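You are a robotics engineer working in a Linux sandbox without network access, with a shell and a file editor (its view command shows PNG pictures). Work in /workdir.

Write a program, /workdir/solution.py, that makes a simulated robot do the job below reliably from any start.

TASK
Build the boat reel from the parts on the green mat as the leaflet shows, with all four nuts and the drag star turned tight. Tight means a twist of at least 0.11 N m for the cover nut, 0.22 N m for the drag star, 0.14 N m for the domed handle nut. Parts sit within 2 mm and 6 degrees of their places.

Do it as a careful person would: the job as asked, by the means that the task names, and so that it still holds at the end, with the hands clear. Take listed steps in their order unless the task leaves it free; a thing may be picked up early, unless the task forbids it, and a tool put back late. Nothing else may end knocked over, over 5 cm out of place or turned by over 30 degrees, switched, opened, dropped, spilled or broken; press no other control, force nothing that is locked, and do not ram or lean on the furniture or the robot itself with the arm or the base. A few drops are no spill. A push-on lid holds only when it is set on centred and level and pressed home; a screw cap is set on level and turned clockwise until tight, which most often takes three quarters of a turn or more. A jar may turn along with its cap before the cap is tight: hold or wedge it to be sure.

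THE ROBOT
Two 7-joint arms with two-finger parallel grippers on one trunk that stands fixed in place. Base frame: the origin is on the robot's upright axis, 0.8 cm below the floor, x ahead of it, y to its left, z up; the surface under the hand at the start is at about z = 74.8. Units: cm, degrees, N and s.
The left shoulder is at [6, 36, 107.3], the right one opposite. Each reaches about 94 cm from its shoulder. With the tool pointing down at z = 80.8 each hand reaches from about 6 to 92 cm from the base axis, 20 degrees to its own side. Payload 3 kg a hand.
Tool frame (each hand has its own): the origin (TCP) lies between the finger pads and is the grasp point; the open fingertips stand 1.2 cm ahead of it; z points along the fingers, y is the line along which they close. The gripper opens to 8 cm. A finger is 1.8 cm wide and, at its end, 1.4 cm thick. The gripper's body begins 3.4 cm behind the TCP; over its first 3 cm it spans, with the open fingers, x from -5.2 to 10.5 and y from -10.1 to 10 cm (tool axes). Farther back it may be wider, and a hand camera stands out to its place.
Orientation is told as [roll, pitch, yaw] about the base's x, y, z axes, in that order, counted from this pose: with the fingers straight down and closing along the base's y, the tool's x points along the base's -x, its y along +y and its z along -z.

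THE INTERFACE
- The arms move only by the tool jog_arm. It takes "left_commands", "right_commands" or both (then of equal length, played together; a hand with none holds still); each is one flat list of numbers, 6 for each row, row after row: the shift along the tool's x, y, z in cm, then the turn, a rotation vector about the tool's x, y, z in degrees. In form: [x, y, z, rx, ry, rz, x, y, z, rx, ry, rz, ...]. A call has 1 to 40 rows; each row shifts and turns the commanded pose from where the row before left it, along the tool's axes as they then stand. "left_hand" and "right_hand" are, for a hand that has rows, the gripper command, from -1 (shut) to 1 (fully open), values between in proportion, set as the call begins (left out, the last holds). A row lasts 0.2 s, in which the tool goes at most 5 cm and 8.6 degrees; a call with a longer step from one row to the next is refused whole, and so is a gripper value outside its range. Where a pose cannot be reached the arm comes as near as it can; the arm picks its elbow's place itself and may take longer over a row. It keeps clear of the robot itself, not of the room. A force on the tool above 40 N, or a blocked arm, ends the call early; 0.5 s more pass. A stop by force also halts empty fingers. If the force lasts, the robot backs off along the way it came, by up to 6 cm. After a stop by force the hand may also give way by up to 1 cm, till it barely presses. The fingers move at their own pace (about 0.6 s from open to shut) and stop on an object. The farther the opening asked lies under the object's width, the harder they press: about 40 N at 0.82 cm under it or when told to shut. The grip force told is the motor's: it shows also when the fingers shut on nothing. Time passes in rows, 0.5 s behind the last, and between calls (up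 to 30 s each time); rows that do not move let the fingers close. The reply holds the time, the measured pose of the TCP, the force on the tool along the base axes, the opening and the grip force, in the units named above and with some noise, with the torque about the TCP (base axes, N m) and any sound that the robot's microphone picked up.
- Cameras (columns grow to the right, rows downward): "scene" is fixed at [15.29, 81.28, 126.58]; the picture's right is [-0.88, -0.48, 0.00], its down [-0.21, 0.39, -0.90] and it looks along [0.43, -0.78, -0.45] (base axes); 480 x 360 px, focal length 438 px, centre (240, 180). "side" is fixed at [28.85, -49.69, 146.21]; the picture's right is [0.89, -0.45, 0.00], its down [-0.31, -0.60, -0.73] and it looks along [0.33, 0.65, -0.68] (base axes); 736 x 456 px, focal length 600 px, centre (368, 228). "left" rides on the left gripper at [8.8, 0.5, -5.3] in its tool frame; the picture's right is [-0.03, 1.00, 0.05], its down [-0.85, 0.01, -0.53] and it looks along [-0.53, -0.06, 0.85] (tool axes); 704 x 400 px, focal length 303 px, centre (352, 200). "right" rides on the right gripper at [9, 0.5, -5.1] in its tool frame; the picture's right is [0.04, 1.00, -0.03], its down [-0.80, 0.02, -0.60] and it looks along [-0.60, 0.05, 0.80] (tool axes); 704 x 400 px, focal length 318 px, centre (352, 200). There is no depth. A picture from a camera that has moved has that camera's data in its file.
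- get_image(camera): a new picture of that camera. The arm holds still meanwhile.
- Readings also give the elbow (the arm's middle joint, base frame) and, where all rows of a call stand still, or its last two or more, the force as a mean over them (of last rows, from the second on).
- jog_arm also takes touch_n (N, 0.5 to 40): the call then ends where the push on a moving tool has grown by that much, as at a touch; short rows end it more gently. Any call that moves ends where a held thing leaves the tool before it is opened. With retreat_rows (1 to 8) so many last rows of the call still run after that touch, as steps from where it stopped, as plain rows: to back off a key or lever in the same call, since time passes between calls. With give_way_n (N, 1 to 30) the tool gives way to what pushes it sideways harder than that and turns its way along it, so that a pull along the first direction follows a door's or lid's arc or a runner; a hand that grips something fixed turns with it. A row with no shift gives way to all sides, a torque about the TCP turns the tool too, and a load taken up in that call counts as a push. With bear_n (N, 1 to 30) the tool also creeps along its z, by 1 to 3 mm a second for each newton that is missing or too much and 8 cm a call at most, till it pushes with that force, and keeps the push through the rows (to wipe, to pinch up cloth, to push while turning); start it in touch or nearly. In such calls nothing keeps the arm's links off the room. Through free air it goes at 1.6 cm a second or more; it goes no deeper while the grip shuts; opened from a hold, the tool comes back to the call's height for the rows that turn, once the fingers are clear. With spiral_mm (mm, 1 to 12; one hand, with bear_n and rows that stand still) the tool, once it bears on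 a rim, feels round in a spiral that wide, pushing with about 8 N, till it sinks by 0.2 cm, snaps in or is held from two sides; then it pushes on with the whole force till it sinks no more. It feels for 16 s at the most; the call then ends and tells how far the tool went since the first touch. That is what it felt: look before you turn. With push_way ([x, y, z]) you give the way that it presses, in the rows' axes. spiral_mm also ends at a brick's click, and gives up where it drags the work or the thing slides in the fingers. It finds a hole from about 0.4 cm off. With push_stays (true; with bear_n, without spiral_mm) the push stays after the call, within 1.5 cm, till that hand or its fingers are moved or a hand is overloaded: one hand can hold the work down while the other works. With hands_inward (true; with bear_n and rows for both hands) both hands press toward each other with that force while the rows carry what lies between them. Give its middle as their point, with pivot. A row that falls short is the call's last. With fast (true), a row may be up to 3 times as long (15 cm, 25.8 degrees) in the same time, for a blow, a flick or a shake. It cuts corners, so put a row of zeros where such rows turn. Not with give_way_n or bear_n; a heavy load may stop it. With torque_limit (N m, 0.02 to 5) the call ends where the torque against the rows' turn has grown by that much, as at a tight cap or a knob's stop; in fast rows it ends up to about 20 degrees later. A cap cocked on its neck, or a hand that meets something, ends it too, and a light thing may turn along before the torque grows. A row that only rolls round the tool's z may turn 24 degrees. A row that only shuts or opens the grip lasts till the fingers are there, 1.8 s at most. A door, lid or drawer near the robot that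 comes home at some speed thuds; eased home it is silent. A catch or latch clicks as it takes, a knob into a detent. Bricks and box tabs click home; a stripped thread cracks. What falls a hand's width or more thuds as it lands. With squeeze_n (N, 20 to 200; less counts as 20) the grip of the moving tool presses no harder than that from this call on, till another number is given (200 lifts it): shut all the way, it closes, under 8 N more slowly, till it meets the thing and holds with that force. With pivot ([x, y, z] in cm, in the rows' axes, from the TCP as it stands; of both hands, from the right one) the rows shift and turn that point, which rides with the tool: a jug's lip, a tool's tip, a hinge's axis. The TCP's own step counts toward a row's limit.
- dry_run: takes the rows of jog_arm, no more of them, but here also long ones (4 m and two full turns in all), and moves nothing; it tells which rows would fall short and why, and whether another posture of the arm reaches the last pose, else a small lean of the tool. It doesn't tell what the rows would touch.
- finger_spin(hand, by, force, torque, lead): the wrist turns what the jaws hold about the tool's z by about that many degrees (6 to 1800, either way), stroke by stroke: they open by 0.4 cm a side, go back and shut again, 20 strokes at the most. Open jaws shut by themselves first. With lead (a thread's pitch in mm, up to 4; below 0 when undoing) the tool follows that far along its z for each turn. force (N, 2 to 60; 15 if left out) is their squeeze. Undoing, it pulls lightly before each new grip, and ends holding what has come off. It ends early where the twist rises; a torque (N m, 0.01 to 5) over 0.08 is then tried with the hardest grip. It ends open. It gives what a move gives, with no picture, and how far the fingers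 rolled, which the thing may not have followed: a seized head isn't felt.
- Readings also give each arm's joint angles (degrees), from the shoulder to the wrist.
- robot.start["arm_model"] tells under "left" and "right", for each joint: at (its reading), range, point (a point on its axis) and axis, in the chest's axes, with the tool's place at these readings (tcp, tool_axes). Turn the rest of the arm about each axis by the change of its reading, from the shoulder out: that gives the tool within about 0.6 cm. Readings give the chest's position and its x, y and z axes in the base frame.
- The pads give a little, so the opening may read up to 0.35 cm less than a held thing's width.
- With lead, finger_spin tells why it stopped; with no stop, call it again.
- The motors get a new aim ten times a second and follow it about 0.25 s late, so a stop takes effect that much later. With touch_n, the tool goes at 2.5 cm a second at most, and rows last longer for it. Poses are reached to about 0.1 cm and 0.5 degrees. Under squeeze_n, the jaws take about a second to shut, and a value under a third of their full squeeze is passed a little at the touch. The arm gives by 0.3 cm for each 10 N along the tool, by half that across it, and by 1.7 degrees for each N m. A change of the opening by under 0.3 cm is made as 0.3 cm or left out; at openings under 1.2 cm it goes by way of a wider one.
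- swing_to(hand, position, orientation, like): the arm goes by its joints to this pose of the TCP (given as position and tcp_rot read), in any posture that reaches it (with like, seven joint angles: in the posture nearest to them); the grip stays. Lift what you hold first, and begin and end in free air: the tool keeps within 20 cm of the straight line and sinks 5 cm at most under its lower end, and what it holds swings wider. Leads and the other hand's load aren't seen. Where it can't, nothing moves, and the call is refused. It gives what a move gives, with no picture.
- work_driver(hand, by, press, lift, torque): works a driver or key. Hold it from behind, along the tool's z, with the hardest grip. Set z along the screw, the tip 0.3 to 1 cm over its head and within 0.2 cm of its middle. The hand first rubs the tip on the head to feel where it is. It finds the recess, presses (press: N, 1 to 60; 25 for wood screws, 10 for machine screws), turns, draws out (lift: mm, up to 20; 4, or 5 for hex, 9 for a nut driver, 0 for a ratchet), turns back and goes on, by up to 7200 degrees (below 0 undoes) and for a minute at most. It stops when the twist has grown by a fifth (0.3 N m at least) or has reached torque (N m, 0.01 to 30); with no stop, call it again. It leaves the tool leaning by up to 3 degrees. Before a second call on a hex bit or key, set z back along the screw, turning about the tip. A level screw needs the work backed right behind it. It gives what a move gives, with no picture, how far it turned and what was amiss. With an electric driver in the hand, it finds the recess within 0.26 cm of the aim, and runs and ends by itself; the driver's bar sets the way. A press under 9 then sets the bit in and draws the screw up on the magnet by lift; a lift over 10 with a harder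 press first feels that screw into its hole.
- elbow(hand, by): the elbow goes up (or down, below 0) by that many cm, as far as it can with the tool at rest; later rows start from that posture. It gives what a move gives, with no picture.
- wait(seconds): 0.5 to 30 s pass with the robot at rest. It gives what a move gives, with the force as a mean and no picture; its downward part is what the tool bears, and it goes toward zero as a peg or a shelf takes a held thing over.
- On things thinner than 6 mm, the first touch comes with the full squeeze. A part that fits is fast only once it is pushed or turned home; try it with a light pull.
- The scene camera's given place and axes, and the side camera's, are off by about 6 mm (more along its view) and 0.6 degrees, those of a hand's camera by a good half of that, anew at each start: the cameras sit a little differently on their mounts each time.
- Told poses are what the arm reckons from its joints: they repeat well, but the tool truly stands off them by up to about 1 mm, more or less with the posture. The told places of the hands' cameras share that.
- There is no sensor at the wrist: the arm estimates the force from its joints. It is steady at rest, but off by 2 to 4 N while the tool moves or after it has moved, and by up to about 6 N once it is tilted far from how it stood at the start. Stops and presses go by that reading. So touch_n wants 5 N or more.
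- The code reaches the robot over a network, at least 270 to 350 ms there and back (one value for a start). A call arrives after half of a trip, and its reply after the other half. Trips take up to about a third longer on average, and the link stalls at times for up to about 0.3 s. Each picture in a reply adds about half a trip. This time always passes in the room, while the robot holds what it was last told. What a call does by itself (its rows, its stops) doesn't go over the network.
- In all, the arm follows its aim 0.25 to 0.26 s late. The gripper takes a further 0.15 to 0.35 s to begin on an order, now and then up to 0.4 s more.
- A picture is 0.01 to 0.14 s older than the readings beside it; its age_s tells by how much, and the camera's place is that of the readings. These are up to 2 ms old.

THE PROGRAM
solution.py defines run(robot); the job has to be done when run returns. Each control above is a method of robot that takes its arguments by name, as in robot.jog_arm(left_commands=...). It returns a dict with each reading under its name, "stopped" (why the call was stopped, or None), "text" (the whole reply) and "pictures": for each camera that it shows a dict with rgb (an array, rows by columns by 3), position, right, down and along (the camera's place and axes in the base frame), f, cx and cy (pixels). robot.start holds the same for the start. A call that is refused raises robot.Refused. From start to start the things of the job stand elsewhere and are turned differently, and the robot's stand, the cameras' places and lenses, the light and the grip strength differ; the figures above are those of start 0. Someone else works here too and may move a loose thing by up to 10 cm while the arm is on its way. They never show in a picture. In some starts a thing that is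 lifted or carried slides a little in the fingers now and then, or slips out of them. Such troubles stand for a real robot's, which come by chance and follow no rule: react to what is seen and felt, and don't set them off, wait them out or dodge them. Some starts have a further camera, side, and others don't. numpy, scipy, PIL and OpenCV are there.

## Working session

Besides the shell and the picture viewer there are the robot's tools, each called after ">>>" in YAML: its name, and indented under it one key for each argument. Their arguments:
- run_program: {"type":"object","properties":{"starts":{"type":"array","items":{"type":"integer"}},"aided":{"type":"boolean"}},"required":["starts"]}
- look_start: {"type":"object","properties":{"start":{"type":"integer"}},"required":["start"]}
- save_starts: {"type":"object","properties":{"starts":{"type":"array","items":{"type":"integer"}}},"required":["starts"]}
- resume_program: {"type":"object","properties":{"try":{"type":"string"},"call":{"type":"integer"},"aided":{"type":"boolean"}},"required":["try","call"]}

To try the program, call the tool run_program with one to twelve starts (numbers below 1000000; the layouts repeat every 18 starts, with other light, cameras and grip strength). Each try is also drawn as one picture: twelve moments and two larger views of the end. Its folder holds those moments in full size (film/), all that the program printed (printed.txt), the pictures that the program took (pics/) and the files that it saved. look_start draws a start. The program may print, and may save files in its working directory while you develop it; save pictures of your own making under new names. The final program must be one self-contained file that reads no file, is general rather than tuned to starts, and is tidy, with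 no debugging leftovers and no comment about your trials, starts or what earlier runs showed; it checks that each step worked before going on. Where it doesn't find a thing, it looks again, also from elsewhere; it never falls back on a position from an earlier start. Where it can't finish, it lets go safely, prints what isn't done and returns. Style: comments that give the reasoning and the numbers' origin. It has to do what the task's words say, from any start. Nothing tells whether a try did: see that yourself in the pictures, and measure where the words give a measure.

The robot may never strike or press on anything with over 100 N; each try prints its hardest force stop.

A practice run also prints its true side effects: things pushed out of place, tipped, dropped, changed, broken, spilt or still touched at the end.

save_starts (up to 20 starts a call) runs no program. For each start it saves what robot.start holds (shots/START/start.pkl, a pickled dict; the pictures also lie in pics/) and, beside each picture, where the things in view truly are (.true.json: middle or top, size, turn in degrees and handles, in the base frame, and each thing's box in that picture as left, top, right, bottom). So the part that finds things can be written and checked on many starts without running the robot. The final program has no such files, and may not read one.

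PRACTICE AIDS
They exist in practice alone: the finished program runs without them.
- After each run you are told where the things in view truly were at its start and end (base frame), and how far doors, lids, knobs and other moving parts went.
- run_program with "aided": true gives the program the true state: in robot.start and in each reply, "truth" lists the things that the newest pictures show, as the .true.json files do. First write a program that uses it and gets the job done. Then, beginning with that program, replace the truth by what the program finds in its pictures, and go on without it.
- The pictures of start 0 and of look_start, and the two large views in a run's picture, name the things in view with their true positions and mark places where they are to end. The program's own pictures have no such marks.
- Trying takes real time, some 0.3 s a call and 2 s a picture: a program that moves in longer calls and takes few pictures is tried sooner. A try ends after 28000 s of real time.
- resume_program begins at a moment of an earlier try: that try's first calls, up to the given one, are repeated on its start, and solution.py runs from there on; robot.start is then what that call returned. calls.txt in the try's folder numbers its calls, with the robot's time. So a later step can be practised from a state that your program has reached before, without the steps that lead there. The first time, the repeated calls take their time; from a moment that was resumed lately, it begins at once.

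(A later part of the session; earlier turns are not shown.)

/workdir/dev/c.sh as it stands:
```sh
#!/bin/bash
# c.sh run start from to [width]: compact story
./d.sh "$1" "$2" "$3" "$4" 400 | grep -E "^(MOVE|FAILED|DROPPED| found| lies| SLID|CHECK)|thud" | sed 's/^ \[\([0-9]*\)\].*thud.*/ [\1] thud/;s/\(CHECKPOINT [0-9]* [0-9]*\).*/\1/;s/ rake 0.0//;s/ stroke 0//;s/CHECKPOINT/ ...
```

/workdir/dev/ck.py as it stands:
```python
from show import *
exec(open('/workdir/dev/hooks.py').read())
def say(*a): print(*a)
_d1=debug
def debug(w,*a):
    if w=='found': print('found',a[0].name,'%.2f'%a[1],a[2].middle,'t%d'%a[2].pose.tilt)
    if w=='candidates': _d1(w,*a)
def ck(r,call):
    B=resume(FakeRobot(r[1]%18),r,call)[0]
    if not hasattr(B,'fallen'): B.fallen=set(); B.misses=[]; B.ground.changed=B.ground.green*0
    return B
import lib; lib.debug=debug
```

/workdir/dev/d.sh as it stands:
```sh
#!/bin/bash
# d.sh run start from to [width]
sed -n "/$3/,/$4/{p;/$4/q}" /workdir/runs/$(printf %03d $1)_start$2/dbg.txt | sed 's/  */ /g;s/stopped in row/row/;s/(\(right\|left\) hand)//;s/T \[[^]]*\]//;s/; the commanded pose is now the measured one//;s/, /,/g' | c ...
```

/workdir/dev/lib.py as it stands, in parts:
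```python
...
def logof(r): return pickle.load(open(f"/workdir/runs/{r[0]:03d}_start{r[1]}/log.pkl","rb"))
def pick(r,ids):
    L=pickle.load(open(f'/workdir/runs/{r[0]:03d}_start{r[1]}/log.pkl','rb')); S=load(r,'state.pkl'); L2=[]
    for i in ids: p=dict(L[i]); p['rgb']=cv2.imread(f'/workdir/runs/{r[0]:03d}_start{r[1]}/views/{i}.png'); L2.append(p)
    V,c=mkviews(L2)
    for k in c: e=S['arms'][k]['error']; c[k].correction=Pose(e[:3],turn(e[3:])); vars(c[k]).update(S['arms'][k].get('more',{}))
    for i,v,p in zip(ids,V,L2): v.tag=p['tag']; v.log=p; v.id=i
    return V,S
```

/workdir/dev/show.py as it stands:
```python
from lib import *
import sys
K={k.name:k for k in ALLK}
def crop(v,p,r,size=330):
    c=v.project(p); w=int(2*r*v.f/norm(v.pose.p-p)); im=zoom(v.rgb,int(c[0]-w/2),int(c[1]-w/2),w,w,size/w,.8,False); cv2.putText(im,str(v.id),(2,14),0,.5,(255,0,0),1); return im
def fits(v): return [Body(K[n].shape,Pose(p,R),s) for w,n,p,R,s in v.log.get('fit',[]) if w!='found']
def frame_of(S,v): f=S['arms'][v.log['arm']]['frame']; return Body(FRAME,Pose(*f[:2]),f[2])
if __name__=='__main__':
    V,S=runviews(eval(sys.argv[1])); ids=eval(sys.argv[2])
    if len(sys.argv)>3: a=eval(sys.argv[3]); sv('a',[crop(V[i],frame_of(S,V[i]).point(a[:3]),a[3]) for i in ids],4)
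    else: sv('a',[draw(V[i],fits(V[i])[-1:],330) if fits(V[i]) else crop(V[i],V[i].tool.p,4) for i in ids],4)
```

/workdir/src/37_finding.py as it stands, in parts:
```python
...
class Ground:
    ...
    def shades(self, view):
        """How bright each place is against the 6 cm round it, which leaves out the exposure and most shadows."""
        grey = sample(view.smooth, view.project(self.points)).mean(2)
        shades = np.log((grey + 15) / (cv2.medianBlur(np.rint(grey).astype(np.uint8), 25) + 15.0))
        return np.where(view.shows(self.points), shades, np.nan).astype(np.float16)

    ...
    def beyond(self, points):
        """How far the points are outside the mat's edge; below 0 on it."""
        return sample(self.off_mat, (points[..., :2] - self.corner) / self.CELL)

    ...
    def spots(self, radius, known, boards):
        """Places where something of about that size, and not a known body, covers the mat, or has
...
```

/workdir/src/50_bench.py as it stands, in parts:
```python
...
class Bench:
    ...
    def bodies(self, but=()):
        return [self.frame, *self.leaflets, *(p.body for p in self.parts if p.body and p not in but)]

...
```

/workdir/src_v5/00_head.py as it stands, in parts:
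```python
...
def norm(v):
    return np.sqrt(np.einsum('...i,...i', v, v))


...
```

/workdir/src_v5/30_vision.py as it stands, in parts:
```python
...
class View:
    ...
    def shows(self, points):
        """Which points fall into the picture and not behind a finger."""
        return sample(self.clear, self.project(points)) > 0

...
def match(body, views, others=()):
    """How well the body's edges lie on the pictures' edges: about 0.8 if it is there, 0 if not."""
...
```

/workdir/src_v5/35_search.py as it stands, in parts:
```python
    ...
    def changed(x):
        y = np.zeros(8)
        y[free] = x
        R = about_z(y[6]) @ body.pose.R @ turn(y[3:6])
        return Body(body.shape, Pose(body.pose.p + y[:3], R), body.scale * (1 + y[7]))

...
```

```bash
cd /workdir/dev; s(){ echo "--- $1 $2"; grep -B$4 -A$5 -F -m1 "$3" ../runs/$1_start$2/dbg.txt | sed 's/  */ /g;s/T \[[^]]*\]//;s/F \[[^]]*\]//;s/, /,/g' | cut -c1-150; }; s 039 133 "[313]" 7 1; s 031 108 "[205]" 5 3; s 032 118 "[392]" 4 2; s 032 123 "held 67 " 5 9; s 032 113 "held 153 " 4 10;  s 039 133 "held 310 " 4 9
```

```text
--- 039 133
 [306] r [72.66,-24.23,75.52] [0.1,0.1,-51.9]   w 4.0 0.2 
 sighted 103 ratchet wheel 0.79 [ 72.57 -24.26 74.71] t180 err [-0.03 -0.06 0.02] t180
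 [308] r {'right_hand': -1.0} [72.66,-24.24,75.53] [0.0,0.0,-51.9]   w 2.51 32.8 
 gripped 104 ratchet wheel 0.70 w -0.14 load [ 0.02 -0. -0.28] err [-0.07 -0.02 -0.02] t180
 [310] r [72.59,-24.26,77.87] [0.0,0.0,-51.8]   w 2.51 32.8 
 [311] r [46.04,-36.21,106.15] [0.2,0.1,0.2]   w 2.51 33.2 
 [312] l [46.06,36.02,106.1] [0.1,0.1,0.0]   w 1.69 0.1 
 [313] l {'left_hand': -0.01} [46.07,36.02,106.09] [0.1,0.1,0.1]   w 4.0 0.3 
 [314] r [49.97,-8.14,104.24] [-90.2,44.9,179.9]   w 2.51 33.3 
--- 031 108
 sighted 72 drive gear 0.53 [46.56 20.3 74.89] t0 
 [201] r {'right_hand': -1.0} [46.54,20.31,76.48] [0.2,6.3,-179.9]   w 3.46 29.5 
 gripped 73 drive gear 0.56 w -0.08 load [-0.02 -0.01 0. ] 
 [203] r [46.46,20.3,79.02] [0.2,6.3,-179.9]   w 3.46 30.0 
 [204] r [46.52,20.3,83.98] [0.3,6.1,-179.9]   w 2.45 0.0 stopped in row 3 (right hand): the held thing left the tool; the commanded pose is now the m
 [205] r [46.51,20.31,83.98] [0.3,6.1,-179.9]   w 0.0 23.8 
FAILED it slipped out of the fingers
 [206] r {'right_hand': 0.09} [46.51,20.31,83.98] [0.3,6.1,-179.9]   w 4.3 0.0 
 [207] r [46.52,20.26,87.96] [0.3,6.1,-179.9]   w 4.3 0.0 
--- 032 118
 [387] r [45.65,14.94,76.86] [0.1,-0.1,-170.0]   w 2.81 31.8 
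 [388] r [45.86,-13.01,106.2] [-0.2,0.0,0.3]   w 2.81 31.8 
 [389] r [45.95,-36.02,106.28] [-0.3,0.0,0.2]   w 2.81 31.9 
 [391] l [45.75,35.94,106.28] [-0.1,0.0,-0.4]   w 2.21 0.1 
 [392] l {'left_hand': -0.32} [45.75,35.96,106.27] [-0.1,0.0,-0.4]   w 2.69 0.0 
 [393] r [49.98,-8.06,104.23] [-90.0,44.9,-179.7]   w 2.81 31.9 
 [394] l [49.48,9.7,104.13] [-90.0,45.0,-0.4]   w 2.69 0.0 
--- 032 123
 sighted 65 bridge 0.54 [70.32 3. 75.38] t0 err [-0.18 -0.1 0.28] t5
 [199] r {'right_hand': -1.0} [67.87,3.42,80.58] [0.6,-0.6,109.0]   w 0.9 27.0 
 gripped 66 bridge 0.53 w 0.01 load [-0.15 0.04 0.2 ] err [-0.14 0.06 -0.02] t3
 [201] r [67.88,3.42,82.97] [0.0,-0.1,109.1]   w 0.88 26.9 
 [202] r [75.49,-2.69,95.61] [0.1,-0.6,132.5]   w 0.88 27.5 
 held 67 bridge 0.05 err [ 0.07 0.02 -0.71] t7
 [204] r {'touch_n': 8} [75.46,-2.53,92.11] [0.2,-0.6,133.0]   w 0.88 26.9 
 held 68 bridge 0.08 err [ 0.19 -0. -0.73] t7
 frame [ 0.03 -0.02 0.05] 0.05
 [206] r [75.53,-2.67,91.38] [-0.1,-1.0,133.0]   w 0.88 27.2 
 [207] r {'touch_n': 6} [75.55,-2.69,91.14] [0.0,-0.6,133.0]   w 0.88 27.3 stopped in row 6 (right hand): TOUCH
 felt bridge 0 [ 0.03 -0.05 11.74] to 7.60 w 0.88
 [208] r [75.52,-2.69,91.41] [0.0,-0.7,133.0]   w 0.88 27.2 
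 [209] r {'touch_n': 6} [75.53,-2.71,91.12] [-0.1,-0.7,132.9]   w 0.88 26.8 stopped in row 6 (right hand): TOUCH
 felt bridge 0.06 [ 0.01 -0.06 11.72] to 7.60 w 0.88
--- 032 113
 felt drag disc 0 [ 0.04 0.09 13.63] to 10.92 w 2.90
 [495] r {'bear_n': 10,'spiral_mm': 4.0,'push_way': [2.168404344971009e-19,0.003490651415223732,0.9999939076577904]} [54.99,10.44,88.56] [-0.1,-0.7,46
 felt drag disc None [-0.09 -0.09 12.91] to 10.92 w 2.90
 [496] r [55.06,10.55,95.27] [0.0,-0.3,46.1]   w 2.9 28.2 
 held 153 drag disc 0.07 err [ 0.08 -0.11 -0.49] t25
 [498] r {'touch_n': 8} [54.99,10.6,91.67] [0.1,0.1,46.5]   w 2.9 28.2 
 held 154 drag disc 0.08 err [ 0.14 -0.03 -0.52] t26
 frame [ 0.08 -0.07 0.12] -0.08
 [500] r [55.1,10.49,91.04] [0.1,0.1,46.5]   w 2.9 28.0 
 [501] r {'touch_n': 6} [55.07,10.52,88.57] [0.1,0.1,46.0]   w 2.9 28.3 stopped in row 23 (right hand): TOUCH
 felt drag disc 0 [-0.04 0.02 12.92] to 10.92 w 2.90
 [502] r [55.12,10.48,88.83] [0.0,-0.4,46.0]   w 2.9 27.9 
 [503] r {'touch_n': 6} [55.11,10.49,88.72] [-0.3,-0.4,46.4]   w 2.9 28.7 stopped in row 4 (right hand): TOUCH
 felt drag disc 0.06 [ 0.02 -0.01 13.08] to 10.92 w 2.90
 [504] r [55.12,10.46,88.97] [-0.2,0.1,46.4]   w 2.9 27.5 
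--- 039 133
 [1057] r {'right_hand': -1.0} [56.05,-6.96,74.56] [0.4,-6.0,84.3]   w 1.46 32.9 
 gripped 309 handle 0.28 w -0.08 load [-0.04 -0.01 -0.03] err [-0.11 -0.02 -0.07] t0
 [1059] r [56.06,-6.95,77.01] [0.4,-6.0,84.3]   w 1.46 32.8 
 [1060] r [62.82,2.51,93.74] [-0.2,-5.9,83.4]   w 1.46 32.8 
 held 310 handle 0.04 err [-0.06 -0.04 -0.06] t1
 [1062] r {'touch_n': 8} [62.72,2.49,90.3] [0.3,-6.0,83.3]   w 1.46 32.9 
 held 311 handle 0.16 err [-0.04 -0.06 -0.02] t0
 frame [ 0.07 -0.03 0.14] -0.17
 [1064] r [62.79,2.49,89.58] [-0.2,-5.9,82.8]   w 1.46 33.2 
 [1065] r {'touch_n': 6} [62.77,2.57,87.69] [0.3,-6.0,83.3]   w 1.46 33.0 stopped in row 19 (right hand): TOUCH
 felt handle 0 [-0.03 0.07 13.47] to 13.40 w 1.46
 [1066] r {'right_hand': -0.41} [62.77,2.57,87.69] [0.3,-6.0,83.3]   w 2.35 0.0 
 [1067] r [62.74,2.54,90.18] [0.3,-6.0,83.3]   w 2.35 0.1 
 [1069] r [62.69,2.54,97.19] [0.2,-6.2,83.3]   w 2.35 0.0 
```

```bash
cd /workdir/dev; cat > pstat.py <<'E'
import re,glob,collections,numpy as np
P=collections.defaultdict(list); N=collections.defaultdict(list)
for f in glob.glob('/workdir/runs/0[234]*/dbg.txt'):
    if int(f[14:17])<26: continue
    for l in open(f):
        m=re.match(r'  placed (\d+) ([a-z ]+) (-?[\d.]+) rise (-?[\d.]+) lean \S+ err \[(.*)\]',l)
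        if m:
            e=np.array(m[5].split(),float); (P if np.linalg.norm(e)<.5 else N)[m[2]].append((float(m[3]),float(m[4]),f[14:17]+'/'+f.split('start')[1].split('/')[0]+'/'+m[1]))
for k in P: print(k,len(P[k]),np.percentile([p[0] for p in P[k]],[0,10,50]).round(2),'neg',len(N[k]),sorted(N[k])[::-1][:4])
E
python3 pstat.py | tr -d "'"; cat ../src/20_models.py
```

```text
bearing 46 [0.64 0.71 0.86] neg 45 [(0.16, -0.21, 030/23/192), (0.14, -0.21, 032/119/54), (0.14, -0.21, 030/23/169), (0.14, -0.21, 028/23/62)]
spool 43 [0.77 0.8  0.82] neg 72 [(-0.04, 0.82, 039/129/86), (-0.04, 0.82, 039/129/58), (-0.04, 0.82, 039/129/41), (-0.05, 0.82, 039/129/73)]
bridge 40 [0.74 0.77 0.82] neg 0 []
ratchet wheel 40 [0.59 0.65 0.76] neg 36 [(0.19, 1.06, 030/4/79), (0.18, 1.45, 028/25/29), (0.16, 1.3, 030/18/98), (0.14, 1.66, 028/25/45)]
pinion 37 [0.14 0.19 0.26] neg 108 [(0.31, -0.21, 032/115/181), (0.3, 0.0, 034/115/3), (0.29, 0.1, 032/121/196), (0.29, -0.15, 039/126/110)]
drive gear 37 [0.35 0.47 0.54] neg 3 [(0.1, 0.42, 039/127/145), (0.09, 0.47, 039/127/144), (0.03, -0.16, 039/127/143)]
drag disc 34 [0.82 0.84 0.87] neg 0 []
pressure plate 32 [0.6  0.66 0.69] neg 18 [(0.52, -0.21, 039/127/187), (0.5, -0.1, 039/127/189), (0.45, -0.15, 030/10/38), (0.44, -0.05, 039/127/188)]
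gear cover 33 [0.72 0.75 0.8 ] neg 0 []
cover nut 93 [0.57 0.86 0.89] neg 108 [(0.31, -0.21, 030/55/263), (0.24, -0.21, 028/16/111), (0.11, -0.2, 032/118/168), (0.11, -0.21, 028/47/83)]
spacer sleeve 26 [0.62 0.66 0.75] neg 18 [(0.65, -0.2, 028/10/123), (0.36, -0.21, 030/23/141), (0.13, -0.2, 032/114/338), (0.08, 2.64, 028/16/91)]
drag star 26 [0.53 0.62 0.65] neg 3 [(0.1, 0.1, 032/114/373), (0.0, 0.26, 032/114/371), (-0.01, 0.05, 032/114/372)]
handle 27 [0.25 0.64 0.71] neg 15 [(0.05, 1.66, 032/119/405), (0.04, -0.0, 032/119/425), (0.04, 0.0, 032/119/385), (-0.2, 0.05, 032/119/366)]
handle nut 25 [0.28 0.63 0.69] neg 57 [(0.39, 0.72, 028/14/53), (0.32, 0.77, 028/14/67), (0.27, 0.57, 030/23/120), (0.26, -0.21, 032/123/387)]
# ---------------------------------------------------------------- the reel's parts
# Sizes were measured from close pictures and are those of a reel whose posts stand 4.28 cm from
# its axis; the whole kit comes a few percent larger or smaller, which the fit of the frame
# tells. Each shape has its origin under its middle, z up, x toward the reel's foot.

POSTS = [heading(a)[:2] * 4.28 for a in (0, 115, -115)]
SHAFT = (-2.62, 0.0)  # the drive shaft stands opposite the foot

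FRAME = Shape([
    Rod(1.49, 2.3, 2.72, 'TH', bores=[(0, 0, 1.15)]),  # the bearing's cup
    Rod(5.17, 2.25, 2.38, 'TH', bores=[(0, 0, 4.84)]), Rod(5.1, 0.5, 2.3),  # the side plate with its bright rim
    *(Rod(0.447, 2.35, 7.6, 'Ts', post) for post in POSTS), *(Rod(0.235, 7.6, 11.5, 's', post) for post in POSTS),
    Block((4.55, -1.2, 2), (5.6, 1.2, 7.15)), Block((5.3, -3.3, 3), (6.2, 3.3, 5.65)),  # the foot
    Block((-5.94, -6.13, 0), (7.92, 6.13, 0.51), 't'), Block((6.09, -3.74, 0), (7.21, 3.74, 6.1), 't')])  # the stand
# The two flat rings come on the pegs of a wooden board; its origin lies between them.
BOARD = Shape([Block((-7.4, -3.3, 0), (7.4, 13.6, 1.1), 't'), *(Rod(0.74, 1.1, 2.3, '', (x, 0)) for x in (-3.95, 3.95))])


class Hold:
    """A way to grip a part: its width there, the fingertips' height over its foot, the grip's middle, the tool's
    yaws against the part if not all will do, and how much deeper the tips go by feel, round a thin part."""

    def __init__(self, width, tips, at=(0, 0), closing=None, sink=0.0):
        self.width, self.tips, self.at, self.closing, self.sink = width, tips, at, closing, sink


class Kind:
    """A sort of part.

    rims: (height, radii) of the circles that it is first recognised by; `mark` is their middle.
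    paint: (radius, height) of a ring on its top, whose colour tells it from others.
    holds: the first is for fitting it; the others only do for moving it about the mat.
    period: degrees after which it looks the same; None if it is round.
    falls: the tilts at which it can come to rest once it has fallen over. A ring that is alike at both
        ends has no head to stand on.
    underside: the edges that show only then, if they are not just the rims of its cylinders.
    ribs: (radius, lower and upper height) of a knurl or of teeth round its side.
    """

    def __init__(self, name, solids, rims, paint, colour, *holds, mark=(0, 0), period=None,
                 falls=(), underside=(), ribs=None):
        self.name, self.shape, self.colour, self.period, self.falls = name, Shape(solids), colour, period, falls
        self.mark, self.radii = np.array([*mark, rims[0]]), rims[1]
        self.paint = circle_edge(*mark, paint[1] + 0.01, paint[0])[:, :3]
        self.holds, self.radius, self.height = holds, self.shape.bound.r, float(self.shape.bound.z1)
        self.ribs = ribs
        self.fallen = Shape([*solids, *underside] if underside else [
            Rod(s.r, s.z0, s.z1, 'tbs' + 'h' * (s.z1 == self.height) + 'u' * (s.z0 == 0), s.at, s.bores)
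            if s.z1 - s.z0 > 0.25 or s.z0 == 0 else s for s in solids])

    def striped(self):
        """The fallen shape with lines for its ribs, which tell a rough search which way it lies."""
        radius, *ends = self.ribs
        return Shape([*self.fallen, Lines([line_edge(*(heading(angle) * (radius + 0.02) + z * UP for z in ends))
                                           for angle in range(0, 360, 24)])])

    @property
    def small(self):
        """Whether it is too small to stay leaning on another thing."""
        return self.radius < 1.2

    @property
    def waist(self):
        """The height of the middle of its widest piece."""
        return self.shape.skin[norm(self.shape.skin[:, :2]) > 0.95 * self.radius, 2].mean()

    @property
    def flat(self):
        """Whether it cannot rest on its side, but has a wrong way up."""
        return self.falls == [180]

    @property
    def spin(self):
        """How far a fit may turn it about its axis."""
        return 5.0 if self.period else 0.0

    def turns(self, step=3):
        """The turns about its axis in which it looks different."""
        return [about_z(yaw) for yaw in np.arange(0, self.period or 1, step)]


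def ring(r, height, bore, show='TsH'):
    return Rod(r, 0, height, show, bores=[(0, 0, bore)])


def ratchet_teeth(z):
    return outline([heading(30 * k + a) * r for k in range(12) for r, a in ((1.53, 0), (1.3, 2.8))], z)


def star_arms(z):
    return outline([heading(72 * k) * r + heading(72 * k + 90) * w
                    for k in range(5) for r, w in ((0.65, -0.47), (2.66, -0.235), (2.66, 0.235))], z)


def star_shape():
    arms = [Rod(w, 0.3, 1.0, '', heading(72 * k) * r) for k in range(5) for r, w in ((1.3, 0.38), (1.9, 0.3), (2.4, 0.24))]
    return [Rod(1.05, 0, 0.5), ring(0.78, 1.0, 0.515, 'H'), star_arms(1.0), *arms]


def handle_shape():
    slot = [(0.42 * math.cos(a), np.clip(0.42 * math.sin(a), -0.29, 0.29)) for a in np.arange(16) * math.pi / 8]
    shape = [Block((-1.04, -0.8, 0), (1.04, 0.8, 0.6), 't'), outline(slot, 0.6, -1), Block((-5, -0.5, 0), (5, 0.5, 0.3))]
    for end in (-1, 1):
        shape += [outline([(end * 1.0, -0.69), (end * 5.06, -0.52), (end * 5.06, 0.52), (end * 1.0, 0.69)], 0.3),
                  Rod(0.6, 0.3, 1.6, '', (end * 4.59, 0)), Rod(0.8, 1.6, 2.6, '', (end * 4.59, 0)),
                  Rod(0.98, 2.6, 2.68, 't', (end * 4.59, 0)), Rod(0.7, 2.68, 3.0, '', (end * 4.59, 0))]
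    return shape


def handle_profile():
    """The bar's underside, and the outline of the two cone-shaped knobs."""
    knobs = [[(end * 4.59 + x, 0, z) for x, z in ((-0.6, 1.2), (-0.99, 2.62), (-0.7, 3), (0.7, 3), (0.99, 2.62), (0.6, 1.2))]
             for end in (-1, 1)]
    bar = [(-5.06, -0.52), (-1, -0.69), (1, -0.69), (5.06, -0.52)]
    return [outline(bar + [(-x, -y) for x, y in bar], 0), Lines([line_edge(a, b) for k in knobs for a, b in zip(k, k[1:])])]


BEARING = Kind('bearing', [ring(1.09, 1.0, 0.5), Rod(1.0, 0.99, 1.0, 'H', bores=[(0, 0, 0.9)]),
                           Rod(0.66, 0.99, 1.0, 'T', bores=[(0, 0, 0.6)])],
               (1.0, [1.1, 0.5]), (0.78, 1.0), 'red', Hold(2.2, 0.52), falls=[90])
SPOOL = Kind('spool', [Rod(0.47, 0, 1.0), Rod(3.57, 1.02, 1.08, 't'), Rod(3.18, 1.1, 4.7, 's'), Rod(3.57, 4.7, 4.76, 't'),
                       Rod(0.71, 4.8, 4.98, 't'), Rod(0.475, 4.98, 7.02, 's'), Rod(0.4, 7.02, 7.1, 't')],
             (4.76, [3.55]), (2.5, 4.8), 'gold', Hold(0.94, 5.3), falls=[90, 142],
             underside=[Rod(0.47, 0, 1.0, 'bs'), Rod(3.57, 1.02, 1.08, 'b'), Rod(3.57, 4.7, 4.76, 'b')])
BRIDGE = Kind('bridge', [Rod(5.13, 0, 0.4, 'tH', bores=[(0, 0, 0.5)] + [(*p, 0.27) for p in POSTS]),
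                         Rod(0.47, 0.4, 5.8, 'st', SHAFT), Rod(0.3, 5.8, 6.4, '', SHAFT),
                         Rod(0.24, 6.4, 7.35, 's', SHAFT)],
              (0.4, [5.13, 0.5]), (3.5, 0.4), 'steel', Hold(0.94, 4.0, SHAFT), period=360)
RATCHET = Kind('ratchet wheel', [ring(1.28, 0.4, 0.5, 'h'), ratchet_teeth(0.4)], (0.4, [1.42]), (0.9, 0.4), 'dark',
               Hold(2.75, 0.3, sink=0.6), period=30, falls=[180], underside=[ring(1.28, 0.4, 0.5, 'u'), ratchet_teeth(0)])
PINION = Kind('pinion', [ring(0.77, 1.5, 0.49, 'tH')], (1.5, [0.77, 0.49]), (0.62, 1.5), 'steel',
              Hold(1.56, 0.7), falls=[90], underside=[ring(0.87, 1.5, 0.49, 'tbsu')], ribs=(0.87, 0, 1.5))
GEAR = Kind('drive gear', [ring(1.84, 1.0, 0.5, 'tH')], (1.0, [1.82, 0.5]), (1.2, 1.0), 'gold', Hold(3.54, 0.3))
DISC = Kind('drag disc', [ring(1.59, 0.2, 0.52, 'th')], (0.2, [1.6]), (1.1, 0.2), 'dark', Hold(3.2, 0.3, sink=0.6))
PLATE = Kind('pressure plate', [ring(1.48, 0.18, 0.5, 't'), Rod(0.71, 0.18, 0.86, 'tH', bores=[(0, 0, 0.5)])],
             (0.18, [1.48]), (1.15, 0.18), 'steel', Hold(1.42, 0.3), Hold(2.96, 0.3, sink=0.6), falls=[180])
COVER = Kind('gear cover', [Rod(5.12, 0, 2.6, 'tsh', bores=[(*SHAFT, 0.78)] + [(*p, 0.26) for p in POSTS]),
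                            Rod(1.08, 2.6, 3.77, 'Ts')],
             (2.6, [5.12]), (3.6, 2.6), 'blue', Hold(2.16, 2.85), period=360)
NUT = Kind('cover nut', [ring(0.6, 0.3, 0.26, ''), Rod(0.85, 0.3, 1.2, 'tH', bores=[(0, 0, 0.26)])],
           (1.2, [0.85, 0.26]), (0.56, 1.2), 'steel', Hold(1.66, 0.25), falls=[42, 90, 180], ribs=(0.85, 0.3, 1.2))
SLEEVE = Kind('spacer sleeve', [ring(0.745, 1.67, 0.51, 'tsbH')], (1.67, [0.745, 0.51]), (0.63, 1.67), 'steel',
              Hold(1.48, 0.5), falls=[90])
STAR = Kind('drag star', star_shape(), (1.0, [0.515]), (0.7, 1.0), 'gold',
            Hold(4.2, 0.25, (0.55, 0), (90, 270)),  # one pad on an arm's end, one between two arms
            period=72, falls=[180], underside=[ring(1.05, 0.5, 0.515, 'bu'), star_arms(0.3)])
HANDLE = Kind('handle', handle_shape(), (2.68, [0.98]), (0.5, 3.0), 'dark',
              Hold(1.6, 0.12, closing=(0, 180)), Hold(1.9, 1.7, (4.59, 0)), mark=(4.59, 0), period=180,
              falls=[85], underside=handle_profile())
CAP = Kind('handle nut', [ring(0.68, 0.3, 0.26, ''), Rod(0.98, 0.3, 1.25, 'tbs'), Rod(0.6, 1.25, 1.46)],
           (1.25, [1.0]), (0.6, 1.35), 'gold', Hold(1.94, 0.25), falls=[90, 180],
           underside=[ring(0.68, 0.3, 0.26, 'bsu'), Rod(0.76, 1.25, 1.26, 't')], ribs=(0.98, 0.3, 1.25))


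# ---------------------------------------------------------------- the hand
# Cross sections (z, x0, x1, y0, y1) in the tool frame; a finger's y counts from its pad.

TIP = 1.2  # the fingertips stand this far ahead of the TCP
FINGER_TIP = [(TIP, -0.9, 0.9, 0, 1.3), (-0.6, -0.9, 0.9, 0, 1.35)]
FINGER_NECK = [(-0.6, -1.05, 1.05, 0.7, 1.6), (-2.3, -1.05, 1.05, 1.6, 2.7), (-3.6, -1.05, 1.05, 1.2, 2.7)]
FINGER = np.vstack([tapered_box(FINGER_TIP, 0.35), tapered_box(FINGER_NECK, 0.45)])
FLANGE = [Block((-4.6, -8.5, -16), (4.6, 8.5, -10.5)), Block((-6, -6, -27), (6, 6, -16))]  # the arm's last link
HOUSING = np.vstack([
    tapered_box([(-3.4, -1.5, 1.5, -9.9, 9.9), (-4.3, -1.85, 1.85, -10.2, 10.2)], 0.45),
    tapered_box([(-4.3, -1.85, 1.85, -10.2, 10.2), (-12.6, -2.0, 2.0, -10.4, 10.4)], 0.9),
    tapered_box([(-4.3, -1.9, 1.9, -3.0, 3.0), (-9.4, -3.1, 3.1, -3.0, 3.0)], 0.7),  # it thickens toward the wrist
    tapered_box([(-4.5, -5.2, -2.0, -1.6, 1.6), (-8.2, -5.2, -2.0, -1.6, 1.6)], 0.5),  # box at the back
    tapered_box([(-4.4, 7.7, 11.4, -1.6, 1.6), (-8.0, 7.7, 11.4, -1.6, 1.6)], 0.5),  # camera
    tapered_box([(-6.5, 7.0, 9.0, -0.5, 0.5), (-9.4, 2.5, 5.0, -0.5, 0.5)], 0.5),  # its stalk
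    *(solid.surface(2.5) for solid in FLANGE)])
SIGHT = spaced((7.5, 0.4, -4.4), (2.2, 0.1, -0.7), 0.5)  # the camera's line of sight toward the pads


def finger_points(opening):
    return np.vstack([(FINGER + (0, opening / 2, 0)) * (1, side, 1) for side in (-1, 1)])


def finger_pieces(opening):
    """Corners of convex pieces that cover the two fingers."""
    return [np.array([(x, side * (opening / 2 + y), z) for z, *across in piece
                      for x in across[:2] for y in across[2:]])
            for side in (-1, 1) for piece in (FINGER_TIP, FINGER_NECK)]


def pad_seams(opening):
    """The lines where the black pads meet the light fingers, and the fingers' ends, as the hand's
    own camera sees them."""
    rows = []
    for side in (-1, 1):
        front, back = side * (opening / 2 + 0.94), side * (opening / 2 + 0.8)
        rows += [line_edge((0.87, front, 0.65), (0.87, front, -0.55), side),
                 line_edge((0.75, back, -0.62), (-0.75, back, -0.62), side),
                 line_edge((0.87, side * (opening / 2 + 0.1), 0.93), (0.87, side * (opening / 2 + 1.25), 0.93))]
    return Shape([Lines(rows)])
```

```bash
cd /workdir/dev; cat nat.py; python3 nat.py | cut -c1-150 | tail -70
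```

```text
import glob,re,sys
for f in sorted(glob.glob('../runs/0*/dbg.txt')):
    n=int(f.split('/')[2][:3])
    if n in (28,29,30) or n<12: continue
    L=open(f).read().split('\n'); mv=None
    for i,l in enumerate(L):
        if l.startswith('MOVE'): mv=l[5:20]; g=None
        if l.startswith('  gripped'):
            for j in range(i-1,i-4,-1):
                m=re.search(r'\[(\d+)\].*?\[([-\d.]+), ([-\d.]+), ([-\d.]+)\]',L[j])
                if m: g=[float(x) for x in m.groups()]; break
        if 'left the tool' in l and g:
            m=re.search(r'\[(\d+)\].*?\[([-\d.]+), ([-\d.]+), ([-\d.]+)\]',l); p=[float(x) for x in m.groups()]
            if 'slipped' in ' '.join(L[i:i+4]):
                fo=[x for x in L[i:i+60] if x.startswith('  found') and mv[:5] in x]
                print(f.split('/')[2],mv.split('(')[0],'call+%d'%(p[0]-g[0]),'up %.1f'%(p[3]-g[3]),'across %.1f'%((p[1]-g[1])**2+(p[2]-g[2])**2)**.5,p[1:3],re.sub(' +',' ',fo[0]).split(mv[:5])[1][:48] if fo else '-')
022_start41 cover nut  call+2 up 2.5 across 0.2 [55.53, 14.51]  nut 0.65 [ 75.88 -20.84 75.07] t2 err [-0.12 0.
022_start43 pinion  call+3 up 16.5 across 5.4 [51.73, 10.42] n 0.83 [51.19 10.77 74.28] t1 err [ 0.09 -0.03 0
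026_start36 pressure plate  call+3 up 13.0 across 8.7 [59.73, 4.46] ure plate 0.67 [62.15 -0.69 75.47] t1 err [-0.05
026_start40 cover nut  call+3 up 16.5 across 2.7 [70.69, 24.66]  nut 0.57 [79.23 34.68 73.54] t6 err [-0.32 -0.1
026_start40 cover nut  call+17 up 10.8 across 23.6 [58.62, 24.21]  nut 0.55 [46.26 4.85 72.63] t60 err [-14.64 -3.
026_start44 drive gear  call+3 up 10.4 across 0.0 [51.93, -13.58]  gear 0.79 [ 51.81 -13.88 73.22] t1 err [-0.19 -
026_start45 cover nut  call+25 up 14.8 across 18.6 [59.78, -15.79]  nut 0.78 [57.58 13.53 73.92] t38 err [-3.37 22.
026_start46 drive gear  call+9 up 14.4 across 9.5 [57.78, 8.16]  gear 0.72 [ 59.8 -19.07 74.99] t46 err [ 1.89 -
026_start49 cover nut  call+3 up 15.9 across 0.1 [69.37, -2.04]  nut 0.88 [66.99 3.64 75.01] t1 err [-0. -0.05 0
027_start60 gear cover  call+3 up 16.8 across 3.7 [73.7, 5.84] cover 0.89 [77.52 1.19 74.35] t0 err [ 0.02 -0.0
027_start60 handle nut  call+3 up 13.5 across 2.4 [53.89, -31.46] e nut 0.83 [ 51.89 -19.26 74.33] t19 err [ 0. 0.
027_start62 drag disc  call+3 up 11.0 across 0.1 [77.59, -21.97] disc 0.71 [ 79.02 -23.76 74.64] t1 err [ 0.02 0.
027_start63 drag star  call+3 up 14.5 across 0.8 [48.77, -37.0] star 0.72 [ 48.92 -38.46 73.18] t0 err [-0.01 0.
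027_start66 drag disc  call+2 up 2.5 across 0.1 [70.11, -8.78] disc 0.78 [70.18 -8.78 75.8 ] t3 err [-0.02 0.13
027_start66 gear cover  call+2 up 2.5 across 0.0 [63.91, 38.52] cover 0.88 [64.15 38.3 73.94] t0 err [-0.05 0.01
027_start66 spacer sleeve  call+3 up 5.5 across 1.9 [56.96, -0.08] r sleeve 0.86 [56.94 6.28 74.26] t1 err [ 0.02 -
031_start100 pinion  call+3 up 16.5 across 11.4 [50.82, 16.38] n 0.80 [49.42 18.37 73.32] t1 
031_start104 drive gear  call+3 up 9.9 across 2.3 [53.56, 13.39]  gear 0.85 [53.57 13.37 74.71] t3 
031_start104 pressure plate  call+3 up 18.6 across 1.6 [73.34, 6.61] ure plate 0.73 [74.01 6.57 74.56] t1 
031_start104 handle nut  call+3 up 13.4 across 3.8 [43.11, -9.94] e nut 0.78 [ 39.77 -14.5 74.45] t0 
031_start108 ratchet wheel  call+2 up 2.5 across 0.0 [77.17, -10.39] et wheel 0.65 [ 77.2 -10.32 76.82] t1 
031_start108 drive gear  call+3 up 7.5 across 0.0 [46.52, 20.3]  gear 0.66 [47.3 25.09 74.87] t1 
031_start108 handle  call+3 up 15.5 across 3.1 [57.89, 25.28] e 0.62 [59.88 26.33 75.74] t85 
031_start110 spool  call+3 up 9.5 across 0.1 [70.76, -9.1]  0.83 [70.77 -9.27 73.94] t1 
031_start110 cover nut  call+3 up 15.4 across 8.5 [68.46, 4.36]  nut 0.72 [79.53 4.79 73.69] t0 
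031_start110 cover nut  call+3 up 10.5 across 8.9 [44.31, 24.95]  nut 0.73 [55.47 10.9 74.57] t90 
031_start110 handle  call+3 up 14.2 across 0.0 [43.59, 7.1] e nut 0.72 [ 49.09 -18.35 74.66] t1 
032_start112 ratchet wheel  call+3 up 17.1 across 19.8 [64.3, 14.52] et wheel 0.67 [65.83 12.64 73.09] t1 err [ 0.03 
032_start114 spool  call+3 up 3.2 across 0.7 [77.78, -20.1]  0.85 [ 76.85 -20.58 74.51] t18 err [-0.01 -0.03
032_start114 spool  call+2 up 2.4 across 0.3 [76.79, -18.42]  0.83 [ 76.73 -19.71 74.45] t17 err [-0.08 -0.01
032_start114 handle  call+3 up 11.5 across 0.1 [59.76, -11.6] e 0.83 [ 59.82 -11.55 74.42] t1 err [-0.06 0.05 
032_start119 gear cover  call+2 up 2.5 across 0.0 [66.8, 54.83] cover 0.88 [66.21 55.09 74.65] t1 err [ 0.1 -0.1
032_start119 cover nut  call+3 up 4.5 across 1.5 [58.86, 39.43]  nut 0.89 [58.94 40. 74.65] t1 err [ 0.04 -0.09 
032_start120 cover nut  call+6 up 3.5 across 25.0 [60.19, -7.9]  nut 0.88 [60.14 -7.28 74.08] t0 err [0.04 0.02 
032_start120 bearing  call+3 up 14.5 across 2.1 [75.44, 27.6] ng 0.93 [72.64 37.31 74. ] t1 err [-0.06 0.01 -0
039_start126 pinion  call+3 up 14.4 across 13.8 [49.07, 1.08] -
039_start127 bridge  call+3 up 8.6 across 2.8 [49.59, 25.0] e 0.84 [48.79 27.82 74.97] t0 err [0. 0.02 0.16]
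039_start127 drag disc  call+3 up 9.5 across 15.2 [72.98, -2.86] disc 0.80 [73. -2.99 74.67] t1 err [-0. 0. -0.17
039_start128 bearing  call+3 up 12.5 across 12.8 [52.12, 10.5] -
039_start130 drive gear  call+3 up 9.5 across 0.7 [45.48, 25.0]  gear 0.71 [43.38 25.08 73.12] t2 err [-0.03 0.0
039_start130 gear cover  call+2 up 2.5 across 0.1 [56.52, 38.89] cover 0.88 [55.87 38.52 73.1 ] t0 err [-0.02 0.0
039_start131 bearing  call+3 up 9.5 across 4.1 [45.0, 11.97] ng 0.93 [43.6 10.92 74.75] t0 err [ 0. 0.02 -0.0
039_start133 ratchet wheel  call+19 up 17.0 across 44.9 [49.96, 14.46] et wheel 0.67 [49.32 16.65 73.19] t5 err [-0.07 
039_start133 drag star  call+3 up 11.6 across 2.0 [58.01, 12.54] star 0.75 [56.75 13.07 73. ] t1 err [-0.04 -0.05
```

```bash
cd /workdir/dev; ./c.sh 39 134 "DROPPED" "XXXX" 130 | head -24; grep -m3 -A8 "^MOVE bearing" ../runs/039_start134/dbg.txt | sed -n 11,20p | sed 's/  */ /g;s/T \[[^]]*\]//;s/, /,/g' | cut -c1-170; grep -B4 -A2 "passed its limit" ../runs/039_start133/dbg.txt | sed 's/  */ /g;s/T \[[^]]*\]//;s/, /,/g' | cut -c1-170; ./d.sh 39 128 "left the tool" "XXXX" 190 | grep -v "^ \[\| placed\| found" | tail -32
```

```text
DROPPED bearing 65 h16 r0 [-1.6 0.3 15.1] t2
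FAILED it slipped out of the fingers
CK 0 68
 found 26 bearing 0.91 [71.34 1.16 75.97] t0 err [ 2.34 -3.54 -12.03] t2
 found 26 spacer sleeve 0.60 [50.66 -0.08 73.49] t0 err [-12.94 8.22 -0.01] t0
 lies bearing [27,28,29] 203 0.93 t0 lo2.3; -1 0.00 t89 lo3.0; err [ 2.33 -3.52 -12.09] t2
MOVE bearing ('right','cost 18.6 tilt 38 rake 2.2 yaw 468')
FAILED the hand met something on the way down to it
CK 0 92
MOVE bearing ('right','cost 24.6 tilt 38 rake 2.2 yaw 468')
FAILED the hand met something on the way down to it
CK 0 100
MOVE bearing ('right','cost 30.6 tilt 38 rake 2.2 yaw 468')
FAILED the hand met something on the way down to it
CK 0 108
MOVE bearing ('right','cost 36.6 tilt 38 rake 2.2 yaw 468')
FAILED the hand met something on the way down to it
CK 0 116
MOVE bearing ('right','cost 42.6 tilt 38 rake 2.2 yaw 468')
FAILED the hand met something on the way down to it
MOVE bearing ('right','cost 18.6 tilt 38 rake 2.2 yaw 468 stroke 0')
 [84] r [69.15,0.35,86.87] [0.0,38.1,130.2] F [-3.8,-1.2,2.2]  w 2.99 0.0 
 [86] r {'right_hand': 0.98} [69.16,0.34,86.91] [0.0,38.1,130.2] F [-3.8,0.0,1.3]  w 7.89 0.0 
 sighted 30 bearing 0.93 [71.38 1.2 75.91] t0 err [ 2.38 -3.5 -12.09] t2
 [88] r {'touch_n': 6} [69.17,0.33,80.45] [0.0,38.1,129.6] F [-2.6,-0.5,3.0]  w 7.89 0.1 
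 sighted 31 bearing 0.95 [71.36 1.19 75.98] t0 err [ 2.36 -3.51 -12.02] t2
 [90] r {'touch_n': 6} [69.26,0.31,79.65] [-0.4,37.4,129.6] F [-3.4,-0.6,2.1]  w 7.89 0.1 stopped in row 6 (right hand): TOUCH
FAILED the hand met something on the way down to it
 [91] r {'right_hand': 0.97} [69.25,0.31,79.65] [-0.3,37.4,129.6] F [-2.7,-1.6,2.5]  w 7.89 0.0 
--
 sighted 152 drag disc 0.92 [ 64.36 -17.32 74.41] t0 err [-0.04 -0.02 0.11] t0
 [471] r {'touch_n': 6} [64.35,-17.35,78.43] [-0.2,6.1,30.0] F [0.2,0.2,0.7]  w 4.4 0.1 
 sighted 153 drag disc 0.91 [ 64.4 -17.29 74.32] t0 err [-0. 0.01 0.02] t0
 [473] r {'touch_n': 6} [64.38,-17.31,75.87] [0.1,5.7,30.0] F [-0.6,-0.6,0.6]  w 4.4 0.1 
 [474] r {'touch_n': 6} [64.48,-17.32,75.6] [0.1,5.7,30.0] F [1.0,1.2,0.1]  w 4.4 0.0 stopped in row 7 (right hand): the force on the tool passed its limit at 40 N (the r
 [475] r [64.48,-17.32,75.6] [0.0,5.6,30.0] F [0.2,0.3,0.9]  w 4.4 0.2 
 sighted 154 drag disc 0.84 [ 64.42 -17.28 74.27] t0 err [ 0.02 0.02 -0.03] t0
FAILED it slipped out of the fingers
CHECKPOINT 0 114 789s cpu 131s 346MB
 cand bearing 0.30 [49. 1.7] t0 lo1.0; 0.25 [42.4 15.9] t0 lo2.4; 0.25 [42.4 15.9] t0 lo2.4; 0.21 [48.9 2. ] t89 lo1.5; 0.13 [45.6 5.4] t1 lo-0.1;
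 cand bearing
 cand bearing 0.17 [47.9 20.5] t89 lo2.8; 0.11 [61.2 40.3] t89 lo1.3; 0.09 [65.6 40.7] t89 lo1.3; 0.05 [ 60.3 -11.9] t89 lo1.2; 0.04 [72.3 41.8] t89 lo0.4;
 lies bearing [53,54,55] 0 -0.04 t0 lo-1.1; 50 0.23 t89 lo-1.7; err [-3.24 2.67 -1.31] t90
 lies bearing [56,57,58] 0 -0.08 t0 lo-0.1; 38 0.17 t89 lo-1.5; err [ 2.83 3.3 -1.12] t90
CHECKPOINT 0 159 963s cpu 172s 346MB
 cand bearing 0.28 [48.7 1.1] t0 lo-0.7; 0.27 [42. 16.3] t0 lo1.0; 0.25 [48.8 1.8] t89 lo1.2; 0.24 [42.3 15.9] t0 lo2.2; 0.24 [48.7 1.7] t89 lo0.9;
 cand bearing 0.21 [59.5 10.3] t89 lo0.5; 0.21 [63.1 7.2] t89 lo2.2; 0.18 [63.2 7.2] t89 lo2.2; 0.17 [60.6 2.9] t89 lo2.8; 0.14 [62.5 5.6] t89 lo2.4;
 cand bearing 0.16 [47.9 20.5] t89 lo2.8; 0.12 [61.2 40.4] t89 lo1.0; 0.10 [66.4 40.7] t89 lo1.5; 0.09 [60.3 -6.4] t89 lo1.1; 0.05 [61.8 -5.8] t0 lo0.3;
 lies bearing [73,74,75] 0 -0.04 t0 lo-1.1; 48 0.23 t89 lo-1.6; err [-2.63 2.73 -1.23] t90
 lies bearing [76,77,78] 0 -0.16 t0 lo0.3; 40 0.17 t89 lo-1.7; err [ 2.46 3.27 -1.33] t90
CHECKPOINT 0 202 1285s cpu 233s 346MB
 cand bearing 0.29 [49.1 1.3] t0 lo0.0; 0.25 [48.9 1.9] t89 lo1.5; 0.22 [48.7 1.7] t89 lo0.9; 0.21 [52.6 24.9] t89 lo0.4; 0.19 [49.3 1.8] t0 lo1.1;
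 cand bearing 0.41 [68.4 11.9] t0 lo-0.5; 0.24 [59.6 10.4] t89 lo0.8; 0.20 [60.5 3. ] t89 lo3.6; 0.18 [63.2 7.2] t89 lo2.2; 0.18 [63.1 7.2] t89 lo2.2;
 cand bearing 0.15 [47.9 20.5] t89 lo2.8; 0.11 [61.2 40.3] t89 lo1.3; 0.10 [65.9 40.7] t89 lo1.5; 0.08 [60.3 -6.4] t89 lo1.2; 0.06 [ 60.3 -12.1] t89 lo1.3;
 lies bearing [93,94,95] 0 -0.04 t0 lo-1.3; 51 0.23 t89 lo-1.8; err [-3.03 2.67 -1.39] t90
 lies bearing [96,97,98] 0 -0.19 t0 lo0.2; 39 0.19 t89 lo-1.6; err [ 2.94 3.32 -1.14] t90
CHECKPOINT 0 246 1655s cpu 303s 346MB
 cand bearing 0.33 [48.7 1.1] t0 lo-0.5; 0.33 [49.1 1.4] t0 lo0.2; 0.33 [49.1 1.4] t0 lo0.2; 0.26 [48.8 1.8] t89 lo1.2; 0.19 [49.1 1.4] t89 lo0.9;
 cand bearing 0.32 [68.5 11.9] t0 lo-0.6; 0.24 [59.6 10.4] t89 lo0.7; 0.22 [63.1 7.2] t89 lo2.2; 0.19 [63. 7.1] t89 lo2.1; 0.16 [60.5 3. ] t89 lo2.8;
 cand bearing 0.16 [47.9 20.5] t89 lo2.8; 0.11 [61.9 39.9] t89 lo2.3; 0.07 [66.2 41. ] t89 lo1.0; 0.07 [60.3 -7.1] t89 lo1.2; 0.06 [ 60.3 -12.5] t89 lo1.3;
 lies bearing [113,114,115] 0 -0.06 t0 lo-1.1; 50 0.24 t89 lo-1.7; err [-3.1 2.66 -1.28] t90
 lies bearing [116,117,118] 0 -0.15 t0 lo0.3; 38 0.17 t89 lo-1.8; err [ 2.38 3.25 -1.36] t90
```

```bash
cd /workdir/dev; python3 - <<'E'
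from show import *
V,S=pick((39,128),[53,54,57]); W,S2=pick((39,134),[27,28,31]); 
L=logof((39,130)); n=len(L); X,_=pick((39,130),[n-3,n-1]); L=logof((39,127)); n=len(L); Y,_=pick((39,127),[n-3,n-2])
sv('a',[crop(v,np.array([63.3,37.2,74.8]),7,300) for v in V]+[crop(v,np.array([71.3,1.2,76.5]),7,300) for v in W]+[crop(v,np.array([83.9,16.7,73.9]),10,300) for v in X]+[crop(v,np.array([66,4.5,76.2]),6,300) for v in Y],5)
E
```

```text
(no output)
```

View /workdir/v/a.png

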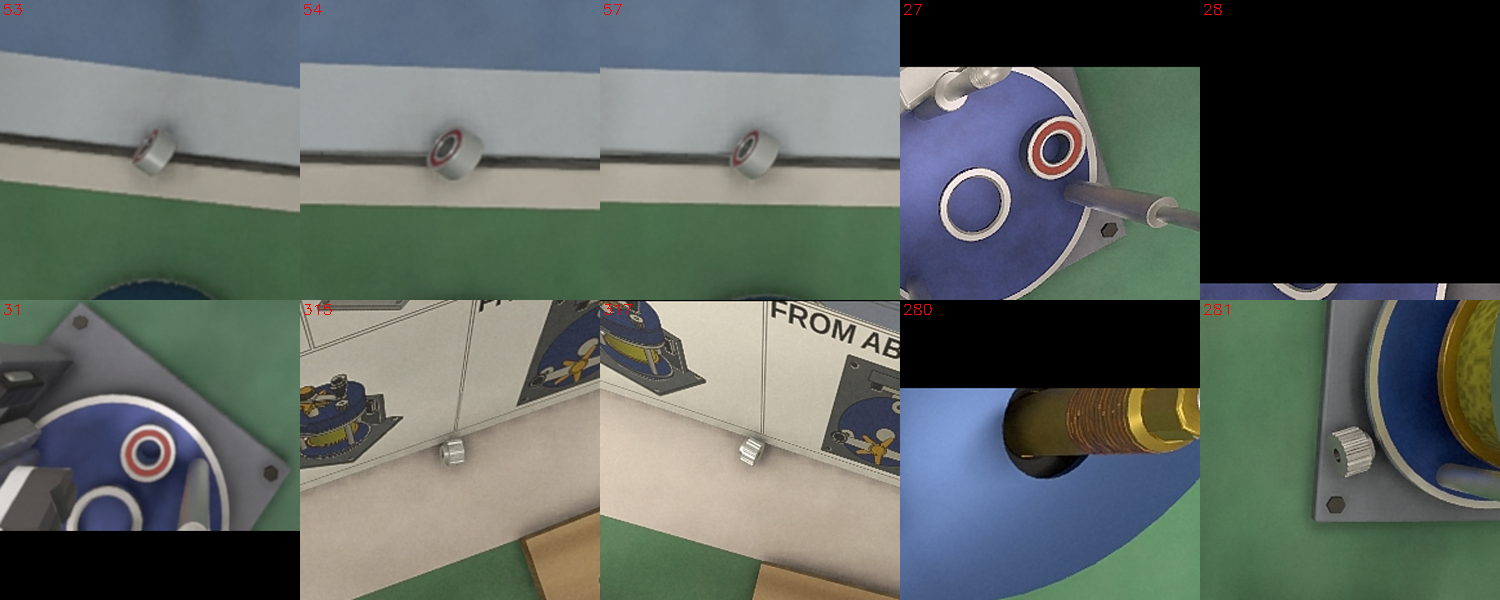

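```bash
cd /workdir/dev; ./c.sh 39 130 "CHECKPOINT 11" "XXXX" 150 | head -12; ls ../runs/039_start130/ck ../runs/039_start128/ck ../runs/039_start127/ck | tr '\n' ' '; python3 - <<'E'
from ck import *
B=ck((39,128),159); g=B.ground
print(g.spots(1.09,B.bodies(),B.boards)[:8], g.beyond(np.array([63.3,37.2,0])))
c=((np.array([63.3,37.2])-g.corner)/g.CELL).astype(int); sl=np.s_[c[1]-40:c[1]+40,c[0]-40:c[0]+40]
L=logof((39,128)); ids=[i for i,p in enumerate(L) if p['tag']=='survey' and 40<i<53]; V,S=pick((39,128),ids)
ims=[g.changed[sl]*255]+[np.nan_to_num(g.shades(v).astype('f4')[sl])*300+128 for v in V if v.shows(np.array([[63.3,37.2,74]]))[0]]
sv('a',[cv2.resize(np.clip(i,0,255).astype('u1'),None,fx=4,fy=4,interpolation=0) for i in ims],4)
E
```

```text
CK 11 703
 lies cover nut [215,216,217] []
FAILED it cannot be set on its foot
CK 11 709
 lies cover nut [221,222,223] []
 found 234 spacer sleeve 0.87 [52.29 24.86 73.13] t1 err [ 0.09 -0.04 -0.07] t0
 found 234 handle nut 0.81 [55.48 -4.71 73.73] t6 err [-0.09 0.01 0.57] t0
 found 234 handle 0.79 [47.13 3.38 73.2 ] t0 err [ 0.03 -0.03 0.08] t0
 found 234 drag star 0.74 [52.18 14.46 73.26] t0 err [-0.04 0.02 0.15] t0
 lies cover nut [235,236,237] 9 0.03 t0 lo1.1; 8 0.31 t42 lo1.3; -9 0.18 t89 lo1.4; -4 0.20 t90 lo1.4; 17 0.35 t180 lo1.2; err [-13.8 -18.6 1.58] t90
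 lies cover nut [238,239,240] -3 0.15 t0 lo0.9; 9 0.36 t42 lo-0.1; 32 0.41 t89 lo0.0; 29 0.41 t90 lo0.0; 5 0.27 t180 lo0.3; err [-0.06 0.04 0.37] t90
 lies cover nut [241,242,243] 0 -0.37 t0 lo-0.0; 0 -0.01 t42 lo0.2; 0 -0.06 t89 lo0.4; 0 -0.07 t90 lo0.4; 0 -0.03 t180 lo0.1; err [-13.07 -30.57 -10.0
../runs/039_start127/ck: 104 144 167 183 204 231 249 326 343 405 421 487 503 539 555 569 585 636 652 716 741 764 786 814 836 87  ../runs/039_start128/ck: 114 159 202 246 68 84  ../runs/039_start130/ck: 126 142 178 194 221 238 280 301 317 346 368 384 422 438 457 485 501 570 594 69 703 709 765 819 85 856 895 [[ 61.55  39.92  73.76]
 [ 65.05  40.17  73.76]
 [ 61.8  -12.83  73.76]
 [ 72.05  40.67  73.76]
 [ 70.05  -4.08  73.76]
 [ 61.8   -6.33  73.76]
 [ 41.8   -7.58  73.76]] 3.041549
```

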